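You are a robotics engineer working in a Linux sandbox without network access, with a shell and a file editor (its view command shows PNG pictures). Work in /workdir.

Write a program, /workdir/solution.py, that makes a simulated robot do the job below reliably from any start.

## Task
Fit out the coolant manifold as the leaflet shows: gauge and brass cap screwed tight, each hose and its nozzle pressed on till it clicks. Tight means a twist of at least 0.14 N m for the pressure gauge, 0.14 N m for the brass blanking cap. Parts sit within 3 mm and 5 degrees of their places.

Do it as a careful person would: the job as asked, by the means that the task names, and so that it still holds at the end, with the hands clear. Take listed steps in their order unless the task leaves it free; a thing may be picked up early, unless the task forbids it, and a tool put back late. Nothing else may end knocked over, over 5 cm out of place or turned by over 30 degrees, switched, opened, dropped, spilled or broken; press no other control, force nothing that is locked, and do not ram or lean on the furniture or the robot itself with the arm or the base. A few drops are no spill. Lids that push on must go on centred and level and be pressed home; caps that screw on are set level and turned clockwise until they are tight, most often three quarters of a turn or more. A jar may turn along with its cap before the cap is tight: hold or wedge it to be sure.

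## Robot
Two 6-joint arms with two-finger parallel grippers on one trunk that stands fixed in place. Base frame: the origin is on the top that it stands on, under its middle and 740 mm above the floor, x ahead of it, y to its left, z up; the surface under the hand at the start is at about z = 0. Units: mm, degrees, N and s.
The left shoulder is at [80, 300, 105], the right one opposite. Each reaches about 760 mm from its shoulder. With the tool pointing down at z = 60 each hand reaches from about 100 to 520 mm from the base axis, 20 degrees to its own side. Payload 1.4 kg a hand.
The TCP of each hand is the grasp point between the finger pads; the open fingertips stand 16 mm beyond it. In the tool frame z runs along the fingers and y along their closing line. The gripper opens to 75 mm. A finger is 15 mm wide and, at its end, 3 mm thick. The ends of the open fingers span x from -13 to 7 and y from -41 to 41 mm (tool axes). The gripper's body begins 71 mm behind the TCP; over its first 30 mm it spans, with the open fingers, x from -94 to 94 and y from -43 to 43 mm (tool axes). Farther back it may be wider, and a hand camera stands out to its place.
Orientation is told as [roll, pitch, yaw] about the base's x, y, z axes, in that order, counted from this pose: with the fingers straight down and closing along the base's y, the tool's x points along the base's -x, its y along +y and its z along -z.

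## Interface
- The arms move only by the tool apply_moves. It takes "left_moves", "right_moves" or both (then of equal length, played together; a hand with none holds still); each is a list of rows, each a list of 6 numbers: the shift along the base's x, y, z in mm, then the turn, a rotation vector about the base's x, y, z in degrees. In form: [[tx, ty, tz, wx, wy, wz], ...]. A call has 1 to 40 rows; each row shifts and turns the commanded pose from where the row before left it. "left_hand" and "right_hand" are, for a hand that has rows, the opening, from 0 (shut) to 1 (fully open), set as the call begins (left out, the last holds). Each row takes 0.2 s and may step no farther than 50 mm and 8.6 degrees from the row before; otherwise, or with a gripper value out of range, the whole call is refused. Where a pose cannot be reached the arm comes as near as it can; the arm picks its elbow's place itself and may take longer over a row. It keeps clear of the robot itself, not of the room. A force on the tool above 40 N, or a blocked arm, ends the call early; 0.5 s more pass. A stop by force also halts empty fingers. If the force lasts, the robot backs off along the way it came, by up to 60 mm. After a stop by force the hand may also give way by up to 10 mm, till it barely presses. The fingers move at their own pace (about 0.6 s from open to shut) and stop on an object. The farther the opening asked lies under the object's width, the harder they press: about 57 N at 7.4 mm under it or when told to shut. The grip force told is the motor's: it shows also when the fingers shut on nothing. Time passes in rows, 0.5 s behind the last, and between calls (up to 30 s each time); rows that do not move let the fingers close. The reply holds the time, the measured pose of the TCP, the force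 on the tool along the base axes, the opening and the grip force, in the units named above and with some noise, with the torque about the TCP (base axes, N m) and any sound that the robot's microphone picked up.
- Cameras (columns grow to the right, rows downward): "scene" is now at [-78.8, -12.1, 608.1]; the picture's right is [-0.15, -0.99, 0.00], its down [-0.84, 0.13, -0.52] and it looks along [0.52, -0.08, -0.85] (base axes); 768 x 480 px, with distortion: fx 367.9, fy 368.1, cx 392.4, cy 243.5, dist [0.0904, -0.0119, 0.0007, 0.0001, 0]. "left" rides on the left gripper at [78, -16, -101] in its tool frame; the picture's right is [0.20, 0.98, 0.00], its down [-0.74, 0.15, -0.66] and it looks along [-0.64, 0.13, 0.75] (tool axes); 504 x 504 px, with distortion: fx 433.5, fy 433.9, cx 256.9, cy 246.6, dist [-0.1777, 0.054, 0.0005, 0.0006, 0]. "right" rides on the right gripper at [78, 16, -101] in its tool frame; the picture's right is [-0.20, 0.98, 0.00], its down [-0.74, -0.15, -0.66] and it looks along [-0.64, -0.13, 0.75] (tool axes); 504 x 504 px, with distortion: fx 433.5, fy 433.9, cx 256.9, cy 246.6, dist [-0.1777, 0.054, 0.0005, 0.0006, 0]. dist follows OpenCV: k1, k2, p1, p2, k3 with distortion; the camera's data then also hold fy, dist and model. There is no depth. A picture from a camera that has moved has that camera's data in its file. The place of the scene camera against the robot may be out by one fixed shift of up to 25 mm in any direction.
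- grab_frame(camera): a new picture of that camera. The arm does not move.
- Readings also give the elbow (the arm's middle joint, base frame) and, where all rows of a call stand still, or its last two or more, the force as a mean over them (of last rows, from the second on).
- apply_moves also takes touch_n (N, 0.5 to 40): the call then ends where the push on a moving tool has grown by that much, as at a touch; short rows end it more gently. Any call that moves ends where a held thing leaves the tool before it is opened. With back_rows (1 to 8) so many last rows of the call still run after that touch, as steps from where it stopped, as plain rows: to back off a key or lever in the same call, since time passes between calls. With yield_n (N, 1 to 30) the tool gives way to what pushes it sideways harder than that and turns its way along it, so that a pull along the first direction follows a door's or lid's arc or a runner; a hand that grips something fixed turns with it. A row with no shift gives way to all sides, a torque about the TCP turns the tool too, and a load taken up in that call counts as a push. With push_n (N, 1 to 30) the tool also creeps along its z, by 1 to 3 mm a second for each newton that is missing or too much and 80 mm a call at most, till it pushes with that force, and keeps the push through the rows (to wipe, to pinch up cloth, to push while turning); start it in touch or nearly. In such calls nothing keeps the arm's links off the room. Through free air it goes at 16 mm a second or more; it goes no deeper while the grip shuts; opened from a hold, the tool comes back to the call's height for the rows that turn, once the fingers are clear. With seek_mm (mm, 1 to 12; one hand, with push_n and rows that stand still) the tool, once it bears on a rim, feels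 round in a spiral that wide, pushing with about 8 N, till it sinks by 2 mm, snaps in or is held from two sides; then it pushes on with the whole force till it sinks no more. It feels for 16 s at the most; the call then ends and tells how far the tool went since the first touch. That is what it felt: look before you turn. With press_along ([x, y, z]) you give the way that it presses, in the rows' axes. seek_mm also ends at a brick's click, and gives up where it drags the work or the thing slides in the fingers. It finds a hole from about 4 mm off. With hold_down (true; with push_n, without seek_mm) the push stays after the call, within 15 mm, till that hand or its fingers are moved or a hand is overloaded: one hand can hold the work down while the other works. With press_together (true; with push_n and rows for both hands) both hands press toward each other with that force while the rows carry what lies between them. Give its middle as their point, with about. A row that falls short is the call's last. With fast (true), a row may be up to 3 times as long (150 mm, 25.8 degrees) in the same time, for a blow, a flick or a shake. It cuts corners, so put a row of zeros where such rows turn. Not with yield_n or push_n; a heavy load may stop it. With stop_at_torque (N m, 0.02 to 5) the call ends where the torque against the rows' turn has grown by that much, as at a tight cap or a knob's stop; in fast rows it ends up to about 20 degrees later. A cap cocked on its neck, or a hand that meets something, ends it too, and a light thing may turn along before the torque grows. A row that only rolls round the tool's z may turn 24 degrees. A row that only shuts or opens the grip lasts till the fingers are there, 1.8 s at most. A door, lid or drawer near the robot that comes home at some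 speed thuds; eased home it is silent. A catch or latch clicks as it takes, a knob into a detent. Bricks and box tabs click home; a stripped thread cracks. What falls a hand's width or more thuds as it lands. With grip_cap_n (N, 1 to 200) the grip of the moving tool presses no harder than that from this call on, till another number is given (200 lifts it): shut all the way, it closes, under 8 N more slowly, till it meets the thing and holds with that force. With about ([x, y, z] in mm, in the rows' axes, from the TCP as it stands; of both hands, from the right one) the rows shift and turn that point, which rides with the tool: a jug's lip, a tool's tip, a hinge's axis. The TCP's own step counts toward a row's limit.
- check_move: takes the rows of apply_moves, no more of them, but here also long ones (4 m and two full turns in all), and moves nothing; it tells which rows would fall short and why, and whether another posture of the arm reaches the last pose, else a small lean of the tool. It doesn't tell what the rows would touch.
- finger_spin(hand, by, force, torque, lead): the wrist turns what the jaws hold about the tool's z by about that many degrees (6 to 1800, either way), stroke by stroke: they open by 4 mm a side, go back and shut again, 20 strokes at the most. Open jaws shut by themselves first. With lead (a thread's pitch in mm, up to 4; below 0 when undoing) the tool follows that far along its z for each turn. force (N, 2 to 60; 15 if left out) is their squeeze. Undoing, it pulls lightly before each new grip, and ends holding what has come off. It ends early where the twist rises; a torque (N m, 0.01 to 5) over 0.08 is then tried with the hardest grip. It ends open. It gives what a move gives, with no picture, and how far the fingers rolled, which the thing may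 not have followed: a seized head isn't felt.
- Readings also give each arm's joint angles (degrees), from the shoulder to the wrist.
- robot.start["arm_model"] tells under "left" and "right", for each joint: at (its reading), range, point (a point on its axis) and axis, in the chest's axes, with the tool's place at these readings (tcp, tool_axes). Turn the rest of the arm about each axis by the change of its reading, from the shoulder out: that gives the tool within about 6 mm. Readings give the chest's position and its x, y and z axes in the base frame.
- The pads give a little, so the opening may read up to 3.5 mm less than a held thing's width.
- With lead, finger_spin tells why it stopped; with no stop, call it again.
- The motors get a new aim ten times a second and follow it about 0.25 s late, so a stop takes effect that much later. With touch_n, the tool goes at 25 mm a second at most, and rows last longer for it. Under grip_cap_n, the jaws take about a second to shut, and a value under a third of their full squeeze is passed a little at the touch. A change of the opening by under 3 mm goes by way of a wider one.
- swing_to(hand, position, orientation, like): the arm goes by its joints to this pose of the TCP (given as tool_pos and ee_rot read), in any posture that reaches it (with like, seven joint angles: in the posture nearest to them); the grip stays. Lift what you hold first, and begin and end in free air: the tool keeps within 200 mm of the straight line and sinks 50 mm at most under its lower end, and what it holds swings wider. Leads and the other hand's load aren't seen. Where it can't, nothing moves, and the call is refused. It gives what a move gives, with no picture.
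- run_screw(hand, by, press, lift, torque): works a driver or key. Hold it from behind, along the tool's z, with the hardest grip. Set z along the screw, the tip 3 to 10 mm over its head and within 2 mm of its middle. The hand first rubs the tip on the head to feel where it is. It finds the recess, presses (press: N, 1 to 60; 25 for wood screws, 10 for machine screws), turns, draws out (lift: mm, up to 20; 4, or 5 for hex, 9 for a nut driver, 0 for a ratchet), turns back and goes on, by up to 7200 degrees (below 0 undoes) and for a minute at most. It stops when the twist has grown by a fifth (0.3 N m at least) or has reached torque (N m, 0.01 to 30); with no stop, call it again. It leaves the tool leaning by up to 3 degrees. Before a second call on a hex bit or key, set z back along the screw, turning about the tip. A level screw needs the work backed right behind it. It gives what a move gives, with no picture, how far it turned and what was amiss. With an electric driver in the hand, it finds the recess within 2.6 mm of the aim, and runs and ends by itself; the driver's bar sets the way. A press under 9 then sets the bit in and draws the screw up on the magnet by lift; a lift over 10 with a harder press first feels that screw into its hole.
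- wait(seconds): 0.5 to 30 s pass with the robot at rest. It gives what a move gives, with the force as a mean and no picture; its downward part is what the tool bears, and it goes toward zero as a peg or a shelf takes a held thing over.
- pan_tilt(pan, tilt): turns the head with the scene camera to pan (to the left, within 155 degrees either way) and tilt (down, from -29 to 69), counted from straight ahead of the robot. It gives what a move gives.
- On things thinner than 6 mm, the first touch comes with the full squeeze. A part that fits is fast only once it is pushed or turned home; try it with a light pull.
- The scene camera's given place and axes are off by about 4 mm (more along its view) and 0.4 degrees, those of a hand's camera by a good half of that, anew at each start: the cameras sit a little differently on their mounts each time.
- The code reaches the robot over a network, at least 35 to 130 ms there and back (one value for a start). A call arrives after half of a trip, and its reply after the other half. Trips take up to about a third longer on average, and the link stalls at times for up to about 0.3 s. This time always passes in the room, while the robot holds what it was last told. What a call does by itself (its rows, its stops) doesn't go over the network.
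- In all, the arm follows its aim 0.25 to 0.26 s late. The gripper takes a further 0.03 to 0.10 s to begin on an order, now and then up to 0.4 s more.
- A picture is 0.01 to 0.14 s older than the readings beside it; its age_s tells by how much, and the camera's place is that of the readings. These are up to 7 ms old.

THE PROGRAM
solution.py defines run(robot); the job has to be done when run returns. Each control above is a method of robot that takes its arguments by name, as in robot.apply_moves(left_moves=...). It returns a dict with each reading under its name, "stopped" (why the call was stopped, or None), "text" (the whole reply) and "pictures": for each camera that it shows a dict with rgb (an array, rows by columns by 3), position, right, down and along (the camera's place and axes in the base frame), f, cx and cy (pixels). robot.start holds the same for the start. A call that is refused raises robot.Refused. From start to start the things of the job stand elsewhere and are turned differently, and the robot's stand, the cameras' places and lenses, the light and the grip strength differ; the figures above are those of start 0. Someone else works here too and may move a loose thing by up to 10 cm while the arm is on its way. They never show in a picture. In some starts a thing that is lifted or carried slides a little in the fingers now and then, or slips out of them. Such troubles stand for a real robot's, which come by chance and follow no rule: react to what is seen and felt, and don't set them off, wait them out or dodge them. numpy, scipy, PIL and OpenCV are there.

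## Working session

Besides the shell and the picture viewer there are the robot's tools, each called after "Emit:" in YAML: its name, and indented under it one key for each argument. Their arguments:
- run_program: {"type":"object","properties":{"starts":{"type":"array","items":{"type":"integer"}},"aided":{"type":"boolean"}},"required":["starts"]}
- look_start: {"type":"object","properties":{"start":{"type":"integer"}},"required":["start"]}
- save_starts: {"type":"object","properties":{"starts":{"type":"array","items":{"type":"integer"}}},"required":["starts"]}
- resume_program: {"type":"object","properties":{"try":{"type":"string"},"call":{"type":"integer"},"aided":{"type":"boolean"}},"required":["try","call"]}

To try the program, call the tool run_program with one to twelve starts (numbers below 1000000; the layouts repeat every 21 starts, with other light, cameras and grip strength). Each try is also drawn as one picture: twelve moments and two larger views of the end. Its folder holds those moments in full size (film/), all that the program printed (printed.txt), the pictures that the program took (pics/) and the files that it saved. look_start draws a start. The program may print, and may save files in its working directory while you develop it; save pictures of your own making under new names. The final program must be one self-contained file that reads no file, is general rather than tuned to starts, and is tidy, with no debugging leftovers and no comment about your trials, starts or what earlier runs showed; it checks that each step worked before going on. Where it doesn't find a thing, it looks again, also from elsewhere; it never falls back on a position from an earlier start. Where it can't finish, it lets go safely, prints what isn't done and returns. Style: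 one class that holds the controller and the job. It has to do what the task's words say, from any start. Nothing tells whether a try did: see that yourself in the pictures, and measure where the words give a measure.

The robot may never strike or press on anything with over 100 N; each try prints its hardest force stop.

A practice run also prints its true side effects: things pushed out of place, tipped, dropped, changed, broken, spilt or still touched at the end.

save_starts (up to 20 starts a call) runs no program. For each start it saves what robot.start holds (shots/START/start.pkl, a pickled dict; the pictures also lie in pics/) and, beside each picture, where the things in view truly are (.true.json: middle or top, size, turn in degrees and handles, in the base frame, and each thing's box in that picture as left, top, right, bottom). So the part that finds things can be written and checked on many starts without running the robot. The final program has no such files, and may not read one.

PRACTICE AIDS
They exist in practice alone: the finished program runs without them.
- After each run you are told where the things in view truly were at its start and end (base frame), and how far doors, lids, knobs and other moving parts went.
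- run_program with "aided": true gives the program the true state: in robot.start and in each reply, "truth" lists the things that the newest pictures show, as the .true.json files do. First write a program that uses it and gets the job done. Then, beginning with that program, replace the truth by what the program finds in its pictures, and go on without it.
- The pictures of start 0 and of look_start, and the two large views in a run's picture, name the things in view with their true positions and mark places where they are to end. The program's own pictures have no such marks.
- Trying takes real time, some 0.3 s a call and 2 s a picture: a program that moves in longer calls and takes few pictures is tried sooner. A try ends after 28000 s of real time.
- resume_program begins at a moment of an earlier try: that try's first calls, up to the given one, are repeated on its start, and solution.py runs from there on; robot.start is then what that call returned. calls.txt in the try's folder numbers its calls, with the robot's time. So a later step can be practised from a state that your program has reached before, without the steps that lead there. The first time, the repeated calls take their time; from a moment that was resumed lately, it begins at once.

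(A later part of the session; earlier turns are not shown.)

```bash
cd /workdir; cat dev/src/d_vision.py dev/src/e_body.py
```

```text
# ---------------------------------------------------------------- pictures

FAR = 5000.


def make_view(picture, pose):
    """The picture, balanced on the green of the bench, with a soft map for each colour of the job."""
    rgb = picture["rgb"].astype(np.float32)
    some = rgb[::4, ::4].reshape(-1, 3) + 4
    red, blue = np.log(some[:, 0] / some[:, 1]), np.log(some[:, 2] / some[:, 1])
    bench = (abs(red + .275) < .225) & (abs(blue + .185) < .215) & (red + blue < -.2) & (some[:, 1] > 45)
    if bench.sum() > 300:
        cast = np.exp([-.21 - np.median(red[bench]), 0, -.16 - np.median(blue[bench])])
        rgb *= (cast * 110 / np.median(some[bench, 1])).astype(np.float32)
    soft = cv2.GaussianBlur(rgb, (0, 0), .6) + 5
    red, blue, light = np.log(soft[..., 0] / soft[..., 1]), np.log(soft[..., 2] / soft[..., 1]), np.log(soft.mean(2))
    maps = dict(bench=ramp(red, -.03, -.12) * ramp(red, -.6, -.45) * ramp(blue, .02, -.06) * ramp(blue, -.5, -.35),
                blue=ramp(blue, .12, .32) * ramp(red, -.15, -.35),
                orange=ramp(red, .28, .44) * ramp(blue, -.2, -.4), warm=ramp(red - blue, .2, .5),
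                brass=ramp(blue, -.4, -.65) * ramp(red, .52, .38) * ramp(red, -.15, -.05),
                white=ramp(light, 4.5, 4.9) * ramp(abs(blue), .45, .25) * ramp(abs(red), .2, .12),
                dark=5.5 - light, light=light - 3)
    maps.update(metal=np.maximum(maps["brass"], .42 * maps["warm"]), dial=maps["white"],
                case=np.maximum(maps["warm"], ramp(red, -.17, -.09)) * (1 - maps["orange"]))
    return Bag(rgb=rgb, maps=maps, pose=pose, dist=np.array(picture["dist"], float), depth=np.full_like(light, FAR),
               lens=np.array([[picture["f"], 0, picture["cx"]], [0, picture["fy"], picture["cy"]], [0, 0, 1]]))


def to_pixels(view, points):
    """Pixels of points given in the camera's frame."""
    x, y = np.moveaxis(points[..., :2] / np.maximum(points[..., 2:], 1), -1, 0)
    k1, k2, p1, p2, k3 = view.dist
    r2 = np.minimum(x * x + y * y, 3)
    gain = 1 + r2 * (k1 + r2 * (k2 + r2 * k3))
    bent = np.stack([x * gain + 2 * p1 * x * y + p2 * (r2 + 2 * x * x),
                     y * gain + p1 * (r2 + 2 * y * y) + 2 * p2 * x * y], -1)
    return np.clip(bent * view.lens.diagonal()[:2] + view.lens[:2, 2], -5000, 5000)


def project(view, points):
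    return to_pixels(view, (points - view.pose[:3, 3]) @ view.pose[:3, :3])


def at_height(view, pixels, height):
    """Where the rays through these pixels meet a level plane."""
    flat = cv2.undistortPoints(np.array(pixels, float).reshape(-1, 1, 2), view.lens, view.dist)[:, 0]
    rays = np.c_[flat, np.ones(len(flat))] @ view.pose[:3, :3].T
    return view.pose[:3, 3] + rays * (height - view.pose[2, 3]) / np.minimum(rays[:, 2:], -1e-3)


def floor_of(view, height):
    """For every fourth pixel each way, the point of a level plane that it shows."""
    pixels = np.indices(view.depth.shape)[::-1, ::4, ::4].transpose(1, 2, 0)
    return at_height(view, pixels, height).reshape(pixels.shape[:2] + (3,))


def veil(view, balls):
    """Notes for each pixel how far the camera can see before one of these balls is in the way."""
    seen = moved(inverse(view.pose), balls)
    seen = seen[seen[:, 2] > np.maximum(seen[:, 3], length(seen[:, :2]) / 2)]
    seen = seen[np.argsort(-length(seen[:, :3]))]
    across = unit(np.cross(seen[:, :3], Y))
    rims = circle(12)[:, :2] @ np.stack([across, np.cross(unit(seen[:, :3]), across)], 1) * seen[:, None, 3:]
    view.depth[:] = FAR
    for ball, rim in zip(seen, to_pixels(view, seen[:, None, :3] + 1.04 * rims)):
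        cv2.fillConvexPoly(view.depth, rim.round().astype(np.int32), float(length(ball[:3]) - ball[3] / 2))


def sample(image, pixels, outside=0):
    grid = pixels.astype(np.float32).reshape(-1, pixels.shape[-2], 2)
    if not grid.size:
        return np.zeros(pixels.shape[:-1] + image.shape[2:], np.float32)
    values = cv2.remap(image, grid, None, cv2.INTER_LINEAR, borderMode=cv2.BORDER_CONSTANT, borderValue=outside)
    return values.reshape(pixels.shape[:-1] + image.shape[2:])


def in_sight(view, points, farthest=FAR):
    distance = length(points - view.pose[:3, 3])
    return (sample(view.depth, project(view, points)) > distance) & (distance < farthest)


# ---------------------------------------------------------------- edge models
# An edge group is (map inside, map outside or None, least contrast, rows of point + tangent + outward).

def line_edge(a, b, outward, count):
    a, b = np.array(a, float), np.array(b, float)
    points = a + (b - a) * (np.arange(count)[:, None] + .5) / count
    return np.c_[points, np.tile(unit(b - a), (count, 1)), np.tile(outward, (count, 1))]


def ring_edge(centre, radius, count):
    outward = circle(count)
    return np.c_[centre + radius * outward, np.cross(Z, outward), outward]


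def prism_outline(corners, bottom, top, eye, counts):
    edges = []
    for a, b, count in zip(corners, np.roll(corners, -1, 0), counts):
        outward = unit(np.cross(b - a, Z))
        near = (eye - a) @ outward > 0
        height = Z * (bottom if near else top)
        edges.append(line_edge(a + height, b + height, outward + (-Z if near else Z), count))
    return np.vstack(edges)


def manifold_edges(eye):
    wide, long, high = MANIFOLD
    body = np.array([[-wide, -long, 0], [wide, -long, 0], [wide, long, 0], [-wide, long, 0]])
    nuts = [prism_outline(10.16 * circle(6) + spigot * Y, high, 36.85, eye, [3] * 6) for spigot in SPIGOTS]
    bores = [ring_edge(spigot, 2.78, 12) for spigot in SPIGOTS] + [ring_edge(nipple, 3.32, 12) for nipple in NIPPLES]
    groups = [("brass", "bench", .5, prism_outline(body, 1.25, high, eye, [8, 50, 8, 50])),
              ("orange", None, .5, np.vstack(nuts)), ("dark", None, .25, np.vstack(bores))]
    if eye[0] < -60:
        label = np.array([[-wide, y, z] for y, z in ((-42.1, 8.8), (42.1, 8.8), (42.1, 21), (-42.1, 21))])
        sides = zip(label, np.roll(label, -1, 0), (-Z, Y, Z, -Y), (20, 3, 20, 3))
        groups.append(("white", "brass", .3, np.vstack([line_edge(*side) for side in sides])))
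    return groups


def behind_part(part, eye, points):
    """Which points the eye cannot see for the part; all in the part's frame."""
    rays = unit(points - eye)
    nearest = ((Z * part.height / 2 - eye) * rays).sum(1)
    reach = np.hypot(part.height / 2, part.radius)
    distance = nearest[:, None] + np.linspace(-reach, reach, 60)
    probes = eye + rays[:, None] * distance[..., None]
    inside = length(probes[..., :2]) < np.interp(probes[..., 2], part.profile[:, 1], part.profile[:, 0], 0, 0)
    return inside, distance < length(points - eye)[:, None]


def part_outline(part, eye):
    """The outline of a turned part as seen from the eye, in the part's frame."""
    profile = np.vstack([[0, 0], part.profile, [0, part.height]])
    along = np.diff(profile, axis=0)
    normals = unit(along[:, ::-1] * [1, -1])
    radial, bearing, rows = circle(40), np.arctan2(eye[1], eye[0]), []
    facing = normals[:, :1] * (radial @ eye - profile[:-1, :1]) + normals[:, 1:] * (eye[2] - profile[:-1, 1:]) > 0
    for i, (radius, height) in enumerate(part.profile):
        outward = radial[facing[i] != facing[i + 1]]
        points = radius * outward + height * Z
        tangent = np.cross(Z, outward)
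        normal = unit(np.cross(tangent, points - eye))
        mean = normals[i] + normals[i + 1]
        normal *= np.sign((normal * (mean[0] * outward + mean[1] * Z)).sum(1))[:, None]
        rows.append(np.c_[points, tangent, normal])
    for (radius, height), step, normal in zip(profile, along, normals):
        cosine = (radius - normal[1] * (eye[2] - height) / max(normal[0], 1e-6)) / max(length(eye[:2]), 1e-6)
        for angle in bearing + np.arccos(cosine) * np.array([1, -1]) if abs(cosine) < 1 else ():
            outward = np.array([np.cos(angle), np.sin(angle), 0])
            foot = radius * outward + height * Z
            rows.append(line_edge(foot, foot + step[0] * outward + step[1] * Z, normal[0] * outward + normal[1] * Z,
                                  int(length(step) / 2 + 1)))
    rows = np.vstack(rows)
    return rows[~behind_part(part, eye, rows[:, :3] + .3 * rows[:, 6:])[0].any(1)]


def part_edges(part, eye):
    dial = ("light", None, .4, ring_edge(Z * part.height, DIAL_RADIUS, 60))
    if part is FALLEN_GAUGE:
        return [("case", None, .45, part_outline(part, eye))] + [dial] * bool(unit(eye - Z * part.height)[2] > .3)
    return [dial if part is GAUGE else (part.colour, None, .45, part_outline(part, eye))]


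def find_edges(view, pixels, normals, inside, outside, reach):
    """Along each normal: the offset of the strongest step out of the inside colour, and its contrast."""
    offsets = np.arange(-reach - 3, reach + 3.01, .5)
    lines = pixels[:, None] + normals[:, None] * offsets[:, None]

    def before_and_after(name):
        means = ndimage.uniform_filter1d(sample(view.maps[name], lines), 5, axis=1)
        return means[:, 2:-10], means[:, 10:-2]

    contrast = np.subtract(*before_and_after(inside))
    if outside:
        contrast = np.minimum(contrast, before_and_after(outside)[1])
    best = np.argmax(contrast * (1 - .3 * (offsets[6:-6] / reach) ** 2), 1)
    offset, steps = offsets[6 + best], np.arange(-2.5, 2.51, .5)
    for _ in range(2):
        colours = sample(view.rgb, pixels[:, None] + normals[:, None] * (offset[:, None] + steps)[..., None])
        colours -= colours[:, -2:].mean(1, keepdims=True)
        step = colours[:, :2].mean(1, keepdims=True)
        share = np.clip((colours * step).sum(2) / ((step * step).sum(2) + 1e-3), 0, 1)
        slope = np.diff(share, axis=1).clip(max=0) ** 2 + 1e-9
        offset = offset + np.clip(slope @ (steps[1:] - .25) / slope.sum(1), -1, 1)
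    return offset, contrast[np.arange(len(best)), best]


def match_edges(view, groups, in_camera, reach):
    """Model points with the pixel and normal of the edge found for each, and how many were in sight."""
    matches, shown = [np.zeros((0, 7))], 0
    for inside, outside, least, rows in groups:
        pixels, ahead, out = (to_pixels(view, carry(in_camera, rows[:, :3] + .1 * way))
                              for way in (0, rows[:, 3:6], rows[:, 6:]))
        normals = unit(ahead - pixels)[:, ::-1] * [1, -1]
        normals *= np.where(((out - pixels) * normals).sum(1) < 0, -1, 1)[:, None]
        depth = sample(view.depth, pixels[:, None] + 4 * circle(4)[:, :2]).min(1, initial=FAR)
        clear = depth > length(carry(in_camera, rows[:, :3]))
        if clear.any():
            offset, contrast = find_edges(view, pixels[clear], normals[clear], inside, outside, reach)
            found = pixels[clear] + normals[clear] * offset[:, None]
            matches.append(np.c_[rows[clear, :3], found, normals[clear]][contrast > least])
            shown += clear.sum()
    return np.vstack(matches), shown


def fit_edges(view, edges, in_camera, pose, weight, reaches, start=None, bleed=0.):
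    """Moves a pose, held to its first value by weight, till the model's edges lie on the picture's.

    in_camera(pose) places the model in the camera's frame; edges(eye) gives its edge groups.
    All edges together may seem to lie bleed pixels farther out or in than they do.
    """
    prior, pose = pose, pose if start is None else start
    nudges = .01 * np.eye(7, 6, -1)
    for reach in reaches:
        placed = in_camera(pose)
        matches, shown = match_edges(view, edges(inverse(placed)[:3, 3]), placed, reach)
        for _ in range(3):
            pixels = to_pixels(view, carry(in_camera(nudged(pose, nudges)), matches[:, :3]))
            miss = ((pixels - matches[:, 3:5]) * matches[:, 5:]).sum(-1)
            slopes = (miss[1:] - miss[0]) / .01
            trust = 1 / (1 + (miss[0] * 4 / reach) ** 2) / max(reach / 2, 1) ** 2
            weighted = (slopes - (slopes @ trust)[:, None] * bleed ** 2 / (1 + bleed ** 2 * trust.sum())) * trust
            pull = weighted @ miss[0] + weight @ step_between(prior, pose)
            pose = nudged(pose, -np.linalg.solve(weighted @ slopes.T + weight, pull))
    good = int((abs(miss[0]) < 1).sum())
    return Bag(pose=pose, weight=weighted @ slopes.T, good=good, share=good / max(shown, 1), matches=matches)


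def loosened(weight, spread):
    """The weight of a measurement that has this much more scatter."""
    return weight @ np.linalg.inv(np.eye(6) + np.diag(np.square(spread)) @ weight)


def aim_at_manifold(view, span):
    """The camera's pose, turned by up to span pixels so that the manifold's colours fall into place."""
    along = np.arange(-115, 116, 10.)
    clues = [([[x, y, z] for y in along for x, z in ((-14, 30), (14, 30), (-19, 5))], "brass", 1),
             ([[x, spigot[1] + y, 37] for spigot in SPIGOTS for x in (-5, 0, 5) for y in (-5, 0, 5)], "orange", 2),
             ([[x, y, z] for y in along for x, z in ((27, 30), (-27, 0))], "brass", -1),
             ([[x, y, 30] for x in (-10, 0, 10) for y in (-130, 130)], "brass", -2)]
    steps = np.linspace(-span, span, 41)
    shifts = np.stack(np.meshgrid(steps, steps), -1).reshape(-1, 1, 2)
    tried = []
    for roll in np.linspace(-1, 1, 5) * span / 16:
        pose = view.pose @ frame(turn(roll * Z))
        scores = sum(gain * sample(view.maps[name], to_pixels(view, carry(inverse(pose), points)) + shifts).sum(1)
                     for points, name, gain in clues)
        right, down = np.degrees(shifts[scores.argmax(), 0] / view.lens[0, 0])
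        tried.append((scores.max(), pose @ frame(turn([down, -right, 0]))))
    return max(tried, key=lambda entry: entry[0])[1]


def find_manifold(view):
    """The manifold's pose in a scene picture: three orange spigots in a row on a brass bar; or None."""
    labels, count = ndimage.label(view.maps["orange"] > .5)
    if count < 3:
        return None
    spots = at_height(view, np.array(ndimage.center_of_mass(labels > 0, labels, range(1, count + 1)))[:, ::-1], 38)
    best, best_share = None, .45
    for i, j in np.argwhere(abs(length(spots[:, None] - spots) - 84) < 10):
        middle, along = (spots[i] + spots[j]) / 2 * [1, 1, 0], unit(spots[i] - spots[j])
        pose = frame(np.c_[np.cross(along, Z), along, Z], middle)
        if length(spots - middle - 38 * Z).min() < 8 and carry(inverse(pose), [view.pose[:3, 3]])[0, 0] < 0:
            top = carry(pose, [[x, y, 30] for x in (-14, 14) for y in range(-115, 116, 10)])
            share = sample(view.maps["brass"], project(view, top)).mean()
            if share > best_share:
                best, best_share = pose, share
    return best



# ---------------------------------------------------------------- solid shapes, as balls (x, y, z, radius)

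FINGER = [(14, -6, 3), (8, -12, 4), (0, -19, 5), (-9, -28, 6), (-19, -37, 8), (-30, -46, 12), (-42, -62, 18), (-54, -86, 22)]
PINCH = np.array([-1.5, 0, 9])
TRUNK = np.array([[0, 0, 0, 48], [0, 0, 40, 40]] + [[10 - z / 4, 0, z, 25] for z in range(70, 640, 35)])


def ball_chain(start, end, radius, count):
    centres = start[..., None, :] + (end - start)[..., None, :] * np.linspace(0, 1, count)[:, None]
    return np.concatenate([centres, np.full(centres.shape[:-1] + (1,), radius)], -1)


def moved(pose, balls):
    centres = carry(pose, balls[..., :3])
    return np.concatenate([centres, np.broadcast_to(balls[..., 3:], centres.shape[:-1] + (1,))], -1)


def hand_balls(arm, opening):
    """The fingers at this opening, the gripper's body and the camera, in the tool's frame."""
    fingers = [(x, side * (opening + thick) / 2, z, thick / 2) for z, rear, thick in FINGER for side in (-1, 1)
               for x in np.linspace(rear + 1, 6.5 - thick / 2, 2 + int(-rear / max(thick, 8)))]
    plate = [(x, y, -75, 13) for x in np.linspace(-85, -5, 6) for y in (-26, -9, 9, 26)]
    motor = [(-44, 0, z, 31) for z in (-105, -135, -165)]
    lens = arm.mount[:3, 3] - 12 * arm.mount[:3, 2]
    bracket = ball_chain(np.array([-10., 0, -118]), lens * [1, 1, 0] - 122 * Z, 13, 5)
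    return np.vstack([fingers, plate, motor, bracket, np.r_[lens, 22]])


def part_balls(part):
    heights = np.linspace(6, part.height - 6, int(part.height / 10) + 1)
    rings = [(*(max(part.radius - 8.5, 0) * way + z * Z), 8) for z in heights for way in circle(6 if part.radius > 9 else 1)]
    return np.array(rings)


def link_balls(arm, joints):
    """Foot, upper arm, forearm, wrist and the motor that stands out from it, in the frame of the arm's root."""
    shoulder, elbow, wrist, swivel = np.moveaxis(forward(arm, joints)[1], -2, 0)
    across = turn(joints[..., :1] * Z) @ Y
    outward = np.cross(unit(swivel - wrist), across)
    return np.concatenate([ball_chain(0 * shoulder - 50 * Z, 0 * shoulder + 30 * Z, 48, 3),
                           ball_chain(shoulder, elbow, 42, 7), ball_chain(elbow, wrist, 42, 6),
                           ball_chain(wrist - 25 * across, wrist + 25 * across, 40, 2),
                           ball_chain(swivel, swivel + 80 * outward, 39, 3)], -2)


def ball_gap(some, others):
    apart = ((some[..., :3] ** 2).sum(-1)[..., None] + (others[..., :3] ** 2).sum(-1)[..., None, :]
             - 2 * some[..., :3] @ np.swapaxes(others[..., :3], -1, -2))
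    return (np.sqrt(abs(apart)) - some[..., 3:] - others[..., None, :, 3]).min((-1, -2))


def prism_gap(across, balls, height):
    """Gaps of balls to a prism that stands on z = 0, given their centres' level distance from it."""
    along = abs(balls[..., 2] - height / 2) - height / 2
    outside = np.hypot(np.maximum(across, 0), np.maximum(along, 0))
    return (outside + np.minimum(np.maximum(across, along), 0) - balls[..., 3]).min(-1)


def block_gap(balls, middle, half, height):
    over = abs(balls[..., :2] - middle) - half
    return prism_gap(np.minimum(over.max(-1), 0) + length(np.maximum(over, 0)), balls, height)


def own_gap(hand, links):
    """How far the hand is from where the robot will not bring it, by its arm's foot plate and upper arm."""
    upper = links[..., 3:10, :] * [1, 1, 1, 0] + np.outer([51, 36, 27, 18, 9, 0, 0], [0, 0, 0, 1])
    return np.minimum(ball_gap(hand, upper.astype(hand.dtype)), block_gap(hand + [0, 0, 64, 0], 0, (17, 85), 46) - 23)


def part_gap(balls, thing):
    """A thing that is only guessed at gets a wider berth, and a hose the height of the longest."""
    local = moved(inverse(thing.pose).astype(balls.dtype), balls)
    part = LONG_HOSE if thing.part.colour == "blue" and thing.stands and not thing.sure else thing.part
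    return prism_gap(length(local[..., :2]) - part.radius, local, part.height) - 8 * (not thing.sure)


# ---------------------------------------------------------------- the map of the bench

CELL = 4.
MAP_CORNER = np.array([-700., -800])
MAP_CELLS = np.stack(np.meshgrid(np.arange(300), np.arange(400)), -1) * CELL + MAP_CORNER
LOW, BULKY, FOREIGN, TALL = 10., 95., 110., 280.
WORKPLACE = 370.  # what stands farther from the manifold than this is most likely no part of the job


def distance_map(region):
    """Signed distance in mm from a region of the map."""
    outside, inside = (cv2.distanceTransform(side.astype(np.uint8), cv2.DIST_L2, 5) for side in (~region, region))
    return (np.clip(outside - inside, -200, 200) * CELL - np.where(region, -CELL, CELL) / 2).astype(np.float32)


def bulk_maps(covered, unseen):
    """Distance maps by height: whatever covers the bench is taken to be tall if it is wide or foreign."""
    inside = distance_map(distance_map(distance_map(covered) < 6) < -6)

    def wider_than(radius, spread):
        return distance_map(inside < -radius) < radius * spread

    bulky, tall = (wider_than(radius, 1.4) & wider_than(32, 1.1) for radius in (41, 85))
    foreign = (inside < -6) & (length(MAP_CELLS) > WORKPLACE)
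    return {BULKY: distance_map(bulky | unseen), FOREIGN: distance_map(foreign), TALL: distance_map(tall)}


def on_map(distances, points):
    return sample(distances, (points[..., :2] - MAP_CORNER) / CELL)
```

```bash
cd /workdir; cat dev/src/f_find.py
```

```text
# ---------------------------------------------------------------- finding parts

FAMILIES = {"dial": [GAUGE], "case": [FALLEN_GAUGE], "metal": [CAP],
            "orange": [NEEDLE, SHOWER, WIDE], "blue": [LONG_HOSE, MEDIUM_HOSE, SHORT_HOSE]}
HIDDEN = -.125
STANDING, LEANING = np.array([5, 5, 1.5, .7, .7, .7]), np.array([5, 5, 3, 15, 15, 15])


def manifold_mask(view, blocks):
    """The pixels that these blocks of the manifold take up, with a margin for their blurred edge."""
    mask = np.zeros(view.depth.shape, np.uint8)
    for middle, half, height in blocks:
        corners = np.array([(*(middle + np.multiply(half, (x, y))), z) for x in (-1, 1) for y in (-1, 1) for z in (0, height)])
        if carry(inverse(view.pose), corners)[:, 2].min() > 10:
            cv2.fillConvexPoly(mask, cv2.convexHull(project(view, corners).round().astype(np.int32)), 1)
    return cv2.dilate(mask, np.ones((3, 3))) > 0


def evidence_for(view, family):
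    """From 1 where the family's colour shows to -1 where it does not; near 0 where that tells nothing."""
    colour = np.minimum(2.5 * cv2.GaussianBlur(view.maps[family], (0, 0), .6) - 1, 1)
    behind = manifold_mask(view, MANIFOLD_BLOCKS)
    alike = {"blue": False, "orange": manifold_mask(view, SPIGOT_BLOCKS)}.get(family, behind)
    return np.where((view.depth < FAR) | alike | behind & (colour < 0), HIDDEN, colour).astype(np.float32)


def middle_of(thing):
    return carry(thing.pose, [Z * thing.part.height / 2])[0]


def apart(thing, other):
    """Level distance of two things of one colour; endless if their colours differ."""
    return length((middle_of(thing) - middle_of(other))[:2]) if thing.part.colour == other.part.colour else np.inf


def agree(new, old):
    """Whether two close looks show the same, and the earlier one was sure or came from another side."""
    return (new.part is old.part and min(new.score, old.score) > 1.25 and new.pose[:3, 2] @ old.pose[:3, 2] > .96
            and length(middle_of(new) - middle_of(old)) < 5 and (old.sure or angle_between(new.sight, old.sight) > 25))


def rests(part):
    """The ways in which a part may rest: its rotation and the height of its middle. The cap may also be propped up."""
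    half = part.height / 2
    tilts = [tilt for tilt in np.flatnonzero(np.bincount(part.falls_to) > 25) if tilt] + [30] * (part is CAP)
    ways = [(np.eye(3), half + .4 * LOW)] * (part is not FALLEN_GAUGE)
    for tilt in tilts:
        count = (24 if half > 20 else 12) if tilt < 180 else int(part is not CAP and part is not GAUGE)
        ways += [(turn(yaw * Z) @ turn(tilt * Y), part.foot[tilt] + half * np.cos(np.radians(tilt)))
                 for yaw in np.linspace(0, 360, count, endpoint=False)]
    return ways


def silhouette(view, part, pose, scale):
    """The part's coloured face as a small mask, and the pixel of that mask's corner."""
    profile = np.array([[DIAL_RADIUS, part.height]] * 2) if part is GAUGE else part.profile
    rings = project(view, carry(pose, profile[:, None, :1] * circle(16) + profile[:, None, 1:] * Z)) * scale
    corner = np.floor(rings.min((0, 1))).astype(int) - 4
    width, height = np.minimum(np.ceil(rings.max((0, 1))).astype(int) + 5 - corner, 400)
    mask = np.zeros((3 * height, 3 * width), np.uint8)
    for band in np.concatenate([rings[:-1], rings[1:]], 1):
        cv2.fillConvexPoly(mask, cv2.convexHull(np.round(3 * (band - corner) + 1).astype(np.int32)), 255)
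    return cv2.resize(mask, (width, height), interpolation=cv2.INTER_AREA).astype(np.float32) / 255, corner


def patch(image, corner, shape):
    return cv2.warpAffine(image, np.c_[np.eye(2), -corner], shape[::-1], flags=cv2.INTER_NEAREST)


def rim_of(mask):
    return cv2.dilate(mask, np.ones((5, 5))) - cv2.dilate(mask, np.ones((2, 2)))


def slide_template(view, evidence, seed, part, rest, scale):
    """Puts a resting part where, covering the seed pixel, it explains the most of the evidence."""
    rotation, height = rest
    pixel, stands = seed / scale, abs(rotation[2, 2]) > .99
    for _ in range(2):
        pose = frame(rotation, at_height(view, pixel, height)[0] - rotation @ Z * part.height / 2)
        mask, corner = silhouette(view, part, pose, scale)
        size = np.array(mask.shape[::-1])
        sums = cv2.matchTemplate(patch(evidence, seed - size + 1, tuple(2 * size[::-1] - 1)), mask, cv2.TM_CCORR)
        sums[mask[::-1, ::-1] < .3] = -1e6
        _, gain, _, best = cv2.minMaxLoc(sums)
        shift = seed - size + 1 + best - corner
        pixel = pixel + shift / scale
    pose = frame(rotation, at_height(view, pixel, height)[0] - rotation @ Z * part.height / 2)
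    return Bag(part=part, pose=pose, stands=stands, gain=gain * (1 if stands else .9), share=0, looks=[])


def grade(view, evidence, thing, scale):
    """Notes how much evidence a placed part explains, how well it is filled and how free its rim is."""
    mask, corner = silhouette(view, thing.part, thing.pose, scale)
    seen = patch(evidence, corner, mask.shape)
    shown = (seen != 0) & (seen != HIDDEN)
    thing.gain, thing.shown = (seen * mask).sum(), (mask * shown).sum() / max(mask.sum(), 1)
    thing.fill, spill = ((seen * area * shown).sum() / max((area * shown).sum(), 1) for area in (mask, rim_of(mask)))
    thing.match = (thing.fill - spill) / 2
    return cv2.dilate(mask, np.ones((3, 3))) > .1, corner


def fit_part(view, part, pose, spread, reaches=(8, 5, 3, 2, 2)):
    """Fits a part's outline; it turns about its middle."""
    middle, camera = frame(position=Z * part.height / 2), inverse(view.pose)
    fit = fit_edges(view, lambda eye: part_edges(part, eye), lambda tried: camera @ tried @ inverse(middle),
                    pose @ middle, np.diag(np.array(spread, float) ** -2), reaches, bleed=.3)
    fit.pose = fit.pose @ inverse(middle)
    return fit


def fit_resting(view, thing, reaches=(8, 5, 3, 2, 2)):
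    """Fits a loose part. One that stands is put on the bench or on a board, by its size and the ground round it."""
    part, pose = thing.part, thing.pose
    if thing.stands:
        thing.pose = fit_part(view, part, pose, (20, 20, 10, .5, .5, .5), reaches).pose
        middle, eye = middle_of(thing), view.pose[:3, 3]
        foot = middle - Z * part.height / 2
        ground = project(view, foot + (part.radius + 6) * circle(24)[circle(24) @ (eye - foot) > 0])
        level = LOW * (foot[2] + 14 * (.45 - sample(view.maps["bench"], ground, .45).mean()) > LOW / 2)
        pose = shifted(thing.pose, (middle - eye) * (level - foot[2]) / min(middle[2] - eye[2], -40))
        reaches = (4, 3, 2, 2)
    fit = fit_part(view, part, pose, STANDING if thing.stands else LEANING, reaches)
    thing.pose, thing.share = fit.pose, fit.share


def orient_cap(view, thing):
    """The cap's outline is the same either way up, so it is turned over if its dark bore is at the wrong end."""
    facing = -unit(thing.sight) @ thing.pose[:3, 2]
    rings = np.array([5, 9.3])[:, None, None] * circle(24) + Z * CAP.height * (facing > 0)
    inner, outer = sample(view.maps["light"], project(view, carry(thing.pose, rings)))
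    if (np.median(outer - inner) > .12) == (facing > 0):
        thing.pose = thing.pose @ frame(turn(180 * X), Z * CAP.height)
    thing.sure = thing.sure and abs(facing) > .3


def merit(thing, known, close):
    """How well a placed part explains a patch of colour; less if it lies, or is known to be elsewhere."""
    elsewhere = any(old.sure and old.part is thing.part and apart(old, thing) > 45 for old in known)
    return thing.gain * (1 + thing.share) * (1 if thing.stands else .85 if close else .7) * (.85 if elsewhere else 1)


def find_parts(view, family, wanted, allowed, close, known=()):
    """Parts of one colour, the plainest first. In close pictures their outlines are fitted as well."""
    scale = .5 if close else 1
    evidence = cv2.resize(evidence_for(view, family), None, fx=scale, fy=scale, interpolation=cv2.INTER_AREA)
    blur = 5 * scale * view.lens[0, 0] * max(-view.pose[2, 2], .5) / view.pose[2, 3] * (2 if wanted[0].colour == "white" else 1)
    rows, columns = np.indices(evidence.shape)
    open_pixels = allowed[(rows / scale / 4).astype(int), (columns / scale / 4).astype(int)]
    found, untried = [], np.ones_like(open_pixels)
    for _ in range(10):
        left = np.maximum(evidence, 0) * open_pixels
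        peaks = (cv2.GaussianBlur(left, (0, 0), blur) - cv2.GaussianBlur(left, (0, 0), 3 * blur)) * untried * (left > 0)
        _, peak, _, seed = cv2.minMaxLoc(peaks)
        if peak < .08:
            break
        tried = sorted((slide_template(view, evidence, np.array(seed), part, rest, scale)
                        for part in wanted for rest in rests(part)), key=lambda thing: -thing.gain)[:5]
        for thing in tried:
            if close:
                fit_resting(view, thing)
            grade(view, evidence, thing, scale)
        best = max(tried, key=lambda thing: merit(thing, known, close))
        rival = max((merit(thing, known, close) for thing in tried if thing.part is not best.part), default=0)
        untried &= np.hypot(columns - seed[0], rows - seed[1]) > 3 * blur
        if best.match > .55 and best.shown > .75 * (best.part is FALLEN_GAUGE):
            mask, corner = grade(view, evidence, best, scale)
            evidence[patch(mask.astype(np.uint8), -corner, evidence.shape) > 0] = HIDDEN
            best.score, best.sight = best.share + best.match, middle_of(best) - view.pose[:3, 3]
            best.sure = (best.score > (1.3 if family in ("metal", "case") else 1.52) and best.shown > .7
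                         and merit(best, known, close) > 1.1 * rival
                         and in_sight(view, carry(best.pose, np.outer([0, best.part.height + 5], Z)), 350).all())
            if close and best.part is CAP:
                orient_cap(view, best)
            if best.part is GAUGE and not best.stands:
                best.part = FALLEN_GAUGE
            found.append(best)
    return found
```

```bash
cd /workdir; cat dev/src/j_job.py
```

```text
# ---------------------------------------------------------------- the job

PARKED = np.array([0., -30, -5, 45, 0, 0])
DRAWN_IN = np.array([0., -25, 5, 84, 0, 0])
STILL, DOWN = np.zeros((40, 6)), [0, 0, -1]
TURNS = np.arange(0., 360, 10)
BARRED = 100.
SHUT = 1.5  # fingers no wider apart than this hold nothing
LEANS = np.vstack([0 * Z, *(angle * circle(angle // 2 + 2) for angle in range(8, 41, 8))])
SLIPS = np.array([[x, 0, z, 0, tilt, 0.] for x, z, tilt in
                  ((0, 0, 0), (0, 6, 0), (0, -5, 0), (5, 3, 0), (-5, 0, 0), (0, 0, 10), (0, 0, -10))])
TIGHT = .42  # N m: the 0.14 that is asked for, with room for the friction in the reading


class Setback(Exception):
    """A step did not work out; the part is looked for and tried again."""


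def tool_rotation(heading, tilt, spin=0.):
    """Fingers tilted from straight down towards a heading, the camera on the low side unless spun."""
    heading, tilt, spin = (np.asarray(angle, float)[..., None] for angle in (heading, tilt, spin))
    return turn(heading * Z) @ turn(-tilt * Y) @ turn(spin * Z) @ TOOL_DOWN


def opening_for(part):
    return 2 * part.radius + 18


def seated(part):
    return Bag(part=part, pose=frame(position=part.seat), stands=True, sure=True)


def standing(part, place):
    return Bag(part=part, pose=frame(position=place), stands=True, sure=True, looks=[], score=1.5, match=.75, sight=-Z)


def best_first(options, cost):
    """The options that are not barred, the cheapest first."""
    return options[np.argsort(cost)[:(cost < BARRED).sum()]]


def lifted(tool):
    return shifted(tool @ frame(position=-25 * Z), 15 * Z)


def raised(tool):
    return shifted(tool, 35 * Z)


def standoff(part, grip):
    """How far back from a grip the fingertips are well clear of the part."""
    return 32 + np.clip(part.height - grip[..., 2, 3], 0, 35) * abs(grip[..., 2, 2])


def way_in(part, pose, grip, away):
    """The tool's poses on its way to a grip on a part, and then away with the part."""
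    tool, back = pose @ grip, standoff(part, grip)[..., None] * Z
    return np.stack([tool @ frame(position=-share * back) for share in (1, .6, .25, 0)] + [away(tool)], -3)


class Job:
    def __init__(self, robot):
        self.robot, self.reading = robot, robot.start
        self.random = np.random.default_rng(0)
        self.arms = [make_arm(robot.start, side) for side in ("left", "right")]
        self.main = None
        self.scene_stand = None
        self.covered = np.zeros(MAP_CELLS.shape[:2], bool)
        self.strewn, self.unseen = self.covered.copy(), ~self.covered
        self.clutter = {}
        self.loose, self.fitted = [], []
        self.head = np.array(robot.start["head pan, tilt"], float)
        self.troubles = Setback, robot.Refused, ValueError, IndexError, cv2.error

    # ------------------------------------------------------------ readings

    def joints(self, arm):
        return backward(arm, inverse(arm.root) @ read_pose(self.reading, arm.side))

    def tool(self, arm):
        return true_tool(arm, self.joints(arm), arm.calibration)

    def opening(self, arm):
        return self.reading[arm.side + "_opening"]

    def force(self, arm):
        return arm.stand[:3, :3] @ self.reading[arm.side + "_contact_force"]

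    def is_fitted(self, part):
        return any(thing.part.name == part.name for thing in self.fitted)

    def other(self, arm):
        return self.arms[arm is self.arms[0]]

    # ------------------------------------------------------------ room

    def hand(self, arm):
        """The hand and what it holds, in the tool's frame."""
        balls = hand_balls(arm, self.opening(arm))
        return np.vstack([balls, moved(arm.held.pose, part_balls(arm.held.part))]) if arm.held else balls

    def links(self, arm):
        return moved(placed_root(arm), link_balls(arm, self.joints(arm)))

    def body(self, arm):
        return np.vstack([self.links(arm), moved(self.tool(arm), self.hand(arm))])

    def trunk(self, arm):
        return moved(placed_root(arm) @ inverse(arm.root), TRUNK)

    def gaps(self, arm, joints, hand):
        """For each posture: the gaps to clutter that may be harmless, to the bench, and to each other thing."""
        links = link_balls(arm, joints).astype(np.float32)
        own = own_gap(moved(forward(arm, joints)[0], hand).astype(np.float32), links)
        hand = moved(true_tool(arm, joints, arm.calibration), hand).astype(np.float32)
        both = np.concatenate([hand, moved(placed_root(arm), links[..., 5:, :]).astype(np.float32)], -2)
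        others = np.vstack([self.trunk(arm), self.links(self.other(arm))]).astype(np.float32)
        doubtful = [prism_gap(on_map(self.clutter[height], hand), hand, height) for height in (LOW, FOREIGN)]
        gaps = [np.minimum(*doubtful), (both[..., 2] - both[..., 3]).min(-1)]
        gaps += [prism_gap(on_map(self.clutter[height], both), both, height) for height in (BULKY, TALL)]
        gaps += [np.min([block_gap(hand, *block) for block in MANIFOLD_BLOCKS], 0)]
        gaps += [part_gap(both, thing) for thing in self.loose + self.fitted]
        return np.stack(gaps + [own + 8, ball_gap(both[..., ::2, :], others) - 5], -1)

    # ------------------------------------------------------------ moving

    def act(self, arm, rows, opening=None, **options):
        """Plays rows, in calls of at most 40, till they end or one is stopped."""
        if opening is not None:
            options[arm.side + "_hand"] = float(np.clip(opening / 75, 0, 1))
        for first in range(0, len(rows), 40):
            options[arm.side + "_moves"] = np.round(rows[first:first + 40], 3).tolist()
            self.reading = self.robot.apply_moves(**options)
            if self.reading["stopped"]:
                break
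        return self.reading["stopped"]

    def rows_along(self, arm, path, pace=35., count=None):
        """Even rows from where the arm is through a path of joint angles."""
        path = np.vstack([self.joints(arm), path])
        fine = np.linspace(path[:-1], path[1:], 12, axis=1).reshape(-1, 6)
        poses = forward(arm, fine)[0]
        steps = step_between(poses[:-1], poses[1:])
        done = np.r_[0, np.cumsum(np.maximum(length(steps[:, :3]), 5 * length(steps[:, 3:])))]
        marks = np.linspace(0, done[-1], (count or int(done[-1] / pace) + 1) + 1)
        poses = forward(arm, np.stack([np.interp(marks, done, column) for column in fine.T], -1))[0]
        return step_between(poses[:-1], poses[1:])

    def is_allowed(self, arm, path):
        rows = self.rows_along(arm, path, count=40)
        return "short" not in self.robot.check_move(**{arm.side + "_moves": rows.tolist()})["text"]

    def route(self, arm, goal, onward):
        """The shortest of some raised joint paths that keeps well clear of everything; or None."""
        start, hand = self.joints(arm), self.hand(arm)
        ends = self.gaps(arm, np.array([start, goal]), hand).min(0)
        for spread in (.6, 1.3):
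            lift = self.random.normal([0, -18, -12, 0, 0, 0], [7, 12, 14, 14, 6, 6], (40, 2, 6)) * spread
            lift[::2, 1] = lift[::2, 0]
            lift[0] = 0
            vias = start + (goal - start) * np.sort(self.random.uniform(0, 1, (40, 2, 1)), 1) + lift
            corners = np.concatenate([np.tile(start, (40, 1, 1)), vias, np.tile(goal, (40, 1, 1))], 1)
            corners = corners[(joint_room(arm, vias) > 3).all(1) & (link_ends(arm, vias)[..., 3].real > 60).all(1)]
            paths = np.linspace(corners[:, :-1], corners[:, 1:], 12, axis=2).reshape(len(corners), -1, 6)
            gaps = self.gaps(arm, paths, hand)
            steps = abs(np.diff(paths, axis=1)).max(-1)
            crowding = (ramp(gaps, 50, 0) ** 3).sum(-1)[:, 1:]
            cost = (steps * (1 + 20 * crowding)).sum(1) + 1e4 * (gaps < np.minimum(ends - 2, 15))[..., 1:].any((1, 2))
            for best in np.argsort(cost)[:3]:
                if cost[best] < 1e4 and self.is_allowed(arm, np.vstack([corners[best, 1:], onward])):
                    return corners[best, 1:]
        return None

    def travel(self, arm, goals):
        """Goes to the first of these postures that can be reached, and tells which that was.

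        A goal may list further postures, which the arm must then be able to go on to.
        """
        for index, goal in enumerate(goals[:12]):
            goal = np.atleast_2d(goal)
            path = self.route(arm, goal[0], goal[1:])
            if path is not None:
                if self.act(arm, np.vstack([self.rows_along(arm, path), np.zeros((2, 6))])):
                    raise Setback("the move was stopped: " + self.reading["stopped"])
                return index
        raise Setback("no free way")

    def glide(self, arm, pose, pace=20., still=0, **options):
        """Moves the tool straight to a pose."""
        start = self.tool(arm)
        path = joints_for(arm, nudged(start, step_between(start, pose) * np.linspace(.2, 1, 5)[:, None]))
        if joint_room(arm, path).min() < -20:
            raise Setback("out of reach")
        return self.act(arm, np.vstack([self.rows_along(arm, path, pace), np.zeros((still, 6))]), **options)

    def settle(self, arm, pose, within=.7):
        """The soft arm stops short of its aim, so the rest is asked for again."""
        for _ in range(5):
            if length(step_between(self.tool(arm), pose) * [1, 1, 1, .5, .5, .5]) < within:
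                break
            self.glide(arm, pose)
        if length(step_between(self.tool(arm), pose)) > 5:
            raise Setback("the hand does not get to its place")

    def park(self, arm, heading=0):
        posture = PARKED + heading * np.eye(6)[0]
        if abs(self.joints(arm) - posture).max() > 10:
            self.travel(arm, [posture])

    # ------------------------------------------------------------ looking

    def veil_known(self, view, things, but=None):
        """Marks what the robot and these parts hide."""
        balls = [moved(thing.pose, part_balls(thing.part)) for thing in things if thing.sure and thing is not but]
        veil(view, np.vstack([view.robot, *balls]) + [0, 0, 0, 1])

    def turn_head(self, angles):
        if abs(angles - self.reading["head pan, tilt"]).max() > 2:
            self.reading = self.robot.pan_tilt(pan=float(angles[0]), tilt=float(angles[1]))

    def scene_view(self):
        picture = self.robot.grab_frame(camera="scene")["pictures"]["scene"]
        told = read_camera(picture)
        view = make_view(picture, told)
        first = self.scene_stand is None
        if first:
            manifold = find_manifold(view)
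            if manifold is None:
                return None
            self.scene_stand = inverse(manifold)
        view.pose = self.scene_stand @ told
        if first:
            weight = np.diag(np.array([20, 20, 15, .3, .3, 2]) ** -2.)
            view.pose = fit_edges(view, manifold_edges, inverse, view.pose, weight, (5, 3, 2, 2)).pose
            self.scene_stand = view.pose @ inverse(told)
            manifold = inverse(self.scene_stand)
            manifold = frame(turn(turn_of(manifold[:3, :3]) * Z), manifold[:3, 3] * [1, 1, 0])
            for arm in self.arms:
                arm.stand = inverse(manifold) @ arm.root
            self.main = min(self.arms, key=lambda arm: length(arm.stand[:2, 3]))
        view.robot = np.vstack([*map(self.body, self.arms), self.trunk(self.main)]) + [0, 0, 0, 12]
        return view

    def map_bench(self, view, close=False):
        """Notes what covers the bench. Close views only mend the map of low things such as boards."""
        self.veil_known(view, self.fitted)
        view.depth[manifold_mask(view, MANIFOLD_BLOCKS)] = 0
        cells = np.concatenate([MAP_CELLS, 0 * MAP_CELLS[..., :1]], -1)
        pixels = project(view, cells)
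        depth = sample(view.depth, pixels, -FAR)
        shown, covered = depth > .99 * FAR, sample(view.maps["bench"], pixels) < .3
        if close:
            shown &= length(cells - view.pose[:3, 3] - 190 * view.pose[:3, 2]) < 170
        else:
            self.covered = np.where(shown, covered, self.covered) & (abs(MAP_CELLS) > [45, 145]).any(-1)
            self.unseen &= depth < 0
            self.clutter = bulk_maps(self.covered, self.unseen)
        own = cv2.dilate(view.maps["blue"] + view.maps["warm"], np.ones((5, 5)))
        self.strewn = np.where(shown, covered & (sample(own, pixels) < .3), self.strewn)
        self.clutter[LOW] = distance_map(cv2.medianBlur(self.strewn.astype(np.uint8), 3) > 0)

    def parts_in(self, view, close):
        """The loose parts that a picture shows clear of the manifold and the clutter."""
        self.veil_known(view, self.fitted)
        floor = floor_of(view, 15)
        room = np.min([on_map(self.clutter[height], floor) for height in (BULKY, TALL)], 0)
        allowed = (room > -8) & (length(floor - view.pose[:3, 3]) < (420 if close else 1100))
        found = []
        for family, parts in FAMILIES.items():
            upright = any(thing.sure and thing.part is GAUGE for thing in self.loose + found)
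            parts = [part for part in parts if not self.is_fitted(part) and not (upright and part is FALLEN_GAUGE)]
            if parts:
                new = find_parts(view, family, parts, allowed, close, self.loose)
                found += [thing for thing in new if all(apart(thing, other) > 30 for other in found)]
        return found

    def hand_view(self, arm):
        """A picture from the hand, placed by the manifold where enough of that shows."""
        picture = self.robot.grab_frame(camera=arm.side)["pictures"][arm.side]
        joints = backward(arm, inverse(arm.root) @ read_camera(picture) @ inverse(arm.mount))
        pose, slopes = camera_slopes(arm, joints, arm.calibration)
        view = make_view(picture, pose)
        own = self.hand(arm)
        view.robot = moved(pose @ inverse(true_mount(arm, arm.calibration)), own)
        self.veil_known(view, self.fitted + self.loose)
        doubt = slopes @ arm.doubt @ slopes.T + np.diag(PICTURE_SPREAD ** 2)
        span = min(100, 8 * np.sqrt(doubt[:3, :3].trace() / 4 + doubt[3:, 3:].trace() * 4))
        reaches, start = ((12, 8, 5, 3, 2, 2), aim_at_manifold(view, span)) if span > 20 else ((6, 4, 3, 2, 2), None)
        fit = fit_edges(view, manifold_edges, inverse, pose, np.linalg.inv(doubt), reaches, start)
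        view.placed = fit.good > (60 if arm.sights else 130) and fit.share > (.45 if arm.sights else .6)
        if view.placed:
            arm.sights.append((joints, fit.pose, loosened(2 * fit.weight, PICTURE_SPREAD)))
            calibrate(arm, 3)
            view.pose = fit.pose
        view.tool = view.pose @ inverse(true_mount(arm, arm.calibration))
        view.robot = np.vstack([moved(view.tool, own), self.links(self.other(arm))[:10]])
        view.drift = view.tool @ inverse(self.tool(arm))
        return view

    def viewpoints(self, arm, target, nearest, farthest, room=30):
        """Clear postures that show a point beside the fingers, with their lines of sight."""
        *angles, distance = self.random.uniform([-180, -30, -45, nearest], [180, 50, 45, farthest], (3000, 4)).T
        rotation = tool_rotation(*angles)
        sight = rotation @ unit(arm.mount[:3, 2] + .35 * Z) * distance[:, None]
        joints = joints_for(arm, frame(rotation, target - sight - rotation @ arm.mount[:3, 3]))
        usable = np.flatnonzero((joint_room(arm, joints) > 5) & (sight[:, 2] < -.4 * distance))[:500]
        usable = usable[self.gaps(arm, joints[usable], self.hand(arm)).min(-1) > room]
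        return joints[usable], sight[usable]

    def learn_arm(self, arm):
        """Calibrates an arm by looking at the manifold: first as a whole, then from the most telling places."""
        for attempt in range(12):
            if len(arm.sights) >= 6:
                return
            self.park(self.other(arm))
            target = np.array([0, self.random.uniform(-40, 40) * bool(arm.sights), 30])
            joints, sight = self.viewpoints(arm, target, *((190, 260, 30) if arm.sights else (320, 380, 50)))
            if not len(joints):
                continue
            cost = angle_between(sight, np.array([.65, 0, -.75])) + self.random.uniform(0, 5 * attempt + 1, len(sight))
            if arm.sights:
                slopes = camera_slopes(arm, joints, arm.calibration)[1] / PICTURE_SPREAD[:, None]
                gain = np.linalg.slogdet(np.eye(6) + slopes @ arm.doubt @ slopes.transpose(0, 2, 1))[1]
                cost = np.maximum(cost - 20 - 10 * len(arm.sights), 0) / 3 - gain
            with suppress(Setback):
                self.travel(arm, joints[np.argsort(cost)])
                self.hand_view(arm)
        if len(arm.sights) < 3:
            raise Setback(f"the {arm.side} hand's camera does not find the manifold")

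    def begin(self):
        """Lifts the arms out of the way, finds the manifold and calibrates the arm that is nearer to it."""
        for arm in self.arms:
            drawn_in = DRAWN_IN + self.joints(arm) * [1, 0, 0, 0, 0, 0]
            self.act(arm, self.rows_along(arm, [drawn_in, PARKED]), opening=50)
        for self.head in [self.head, *np.array([[pan, 55.] for pan in (-30, 30, 0, -60, 60)])]:
            self.turn_head(self.head)
            view = self.scene_view()
            if view:
                self.map_bench(view)
                self.learn_arm(self.main)
                return True
        raise Setback("the manifold is not in sight")
```

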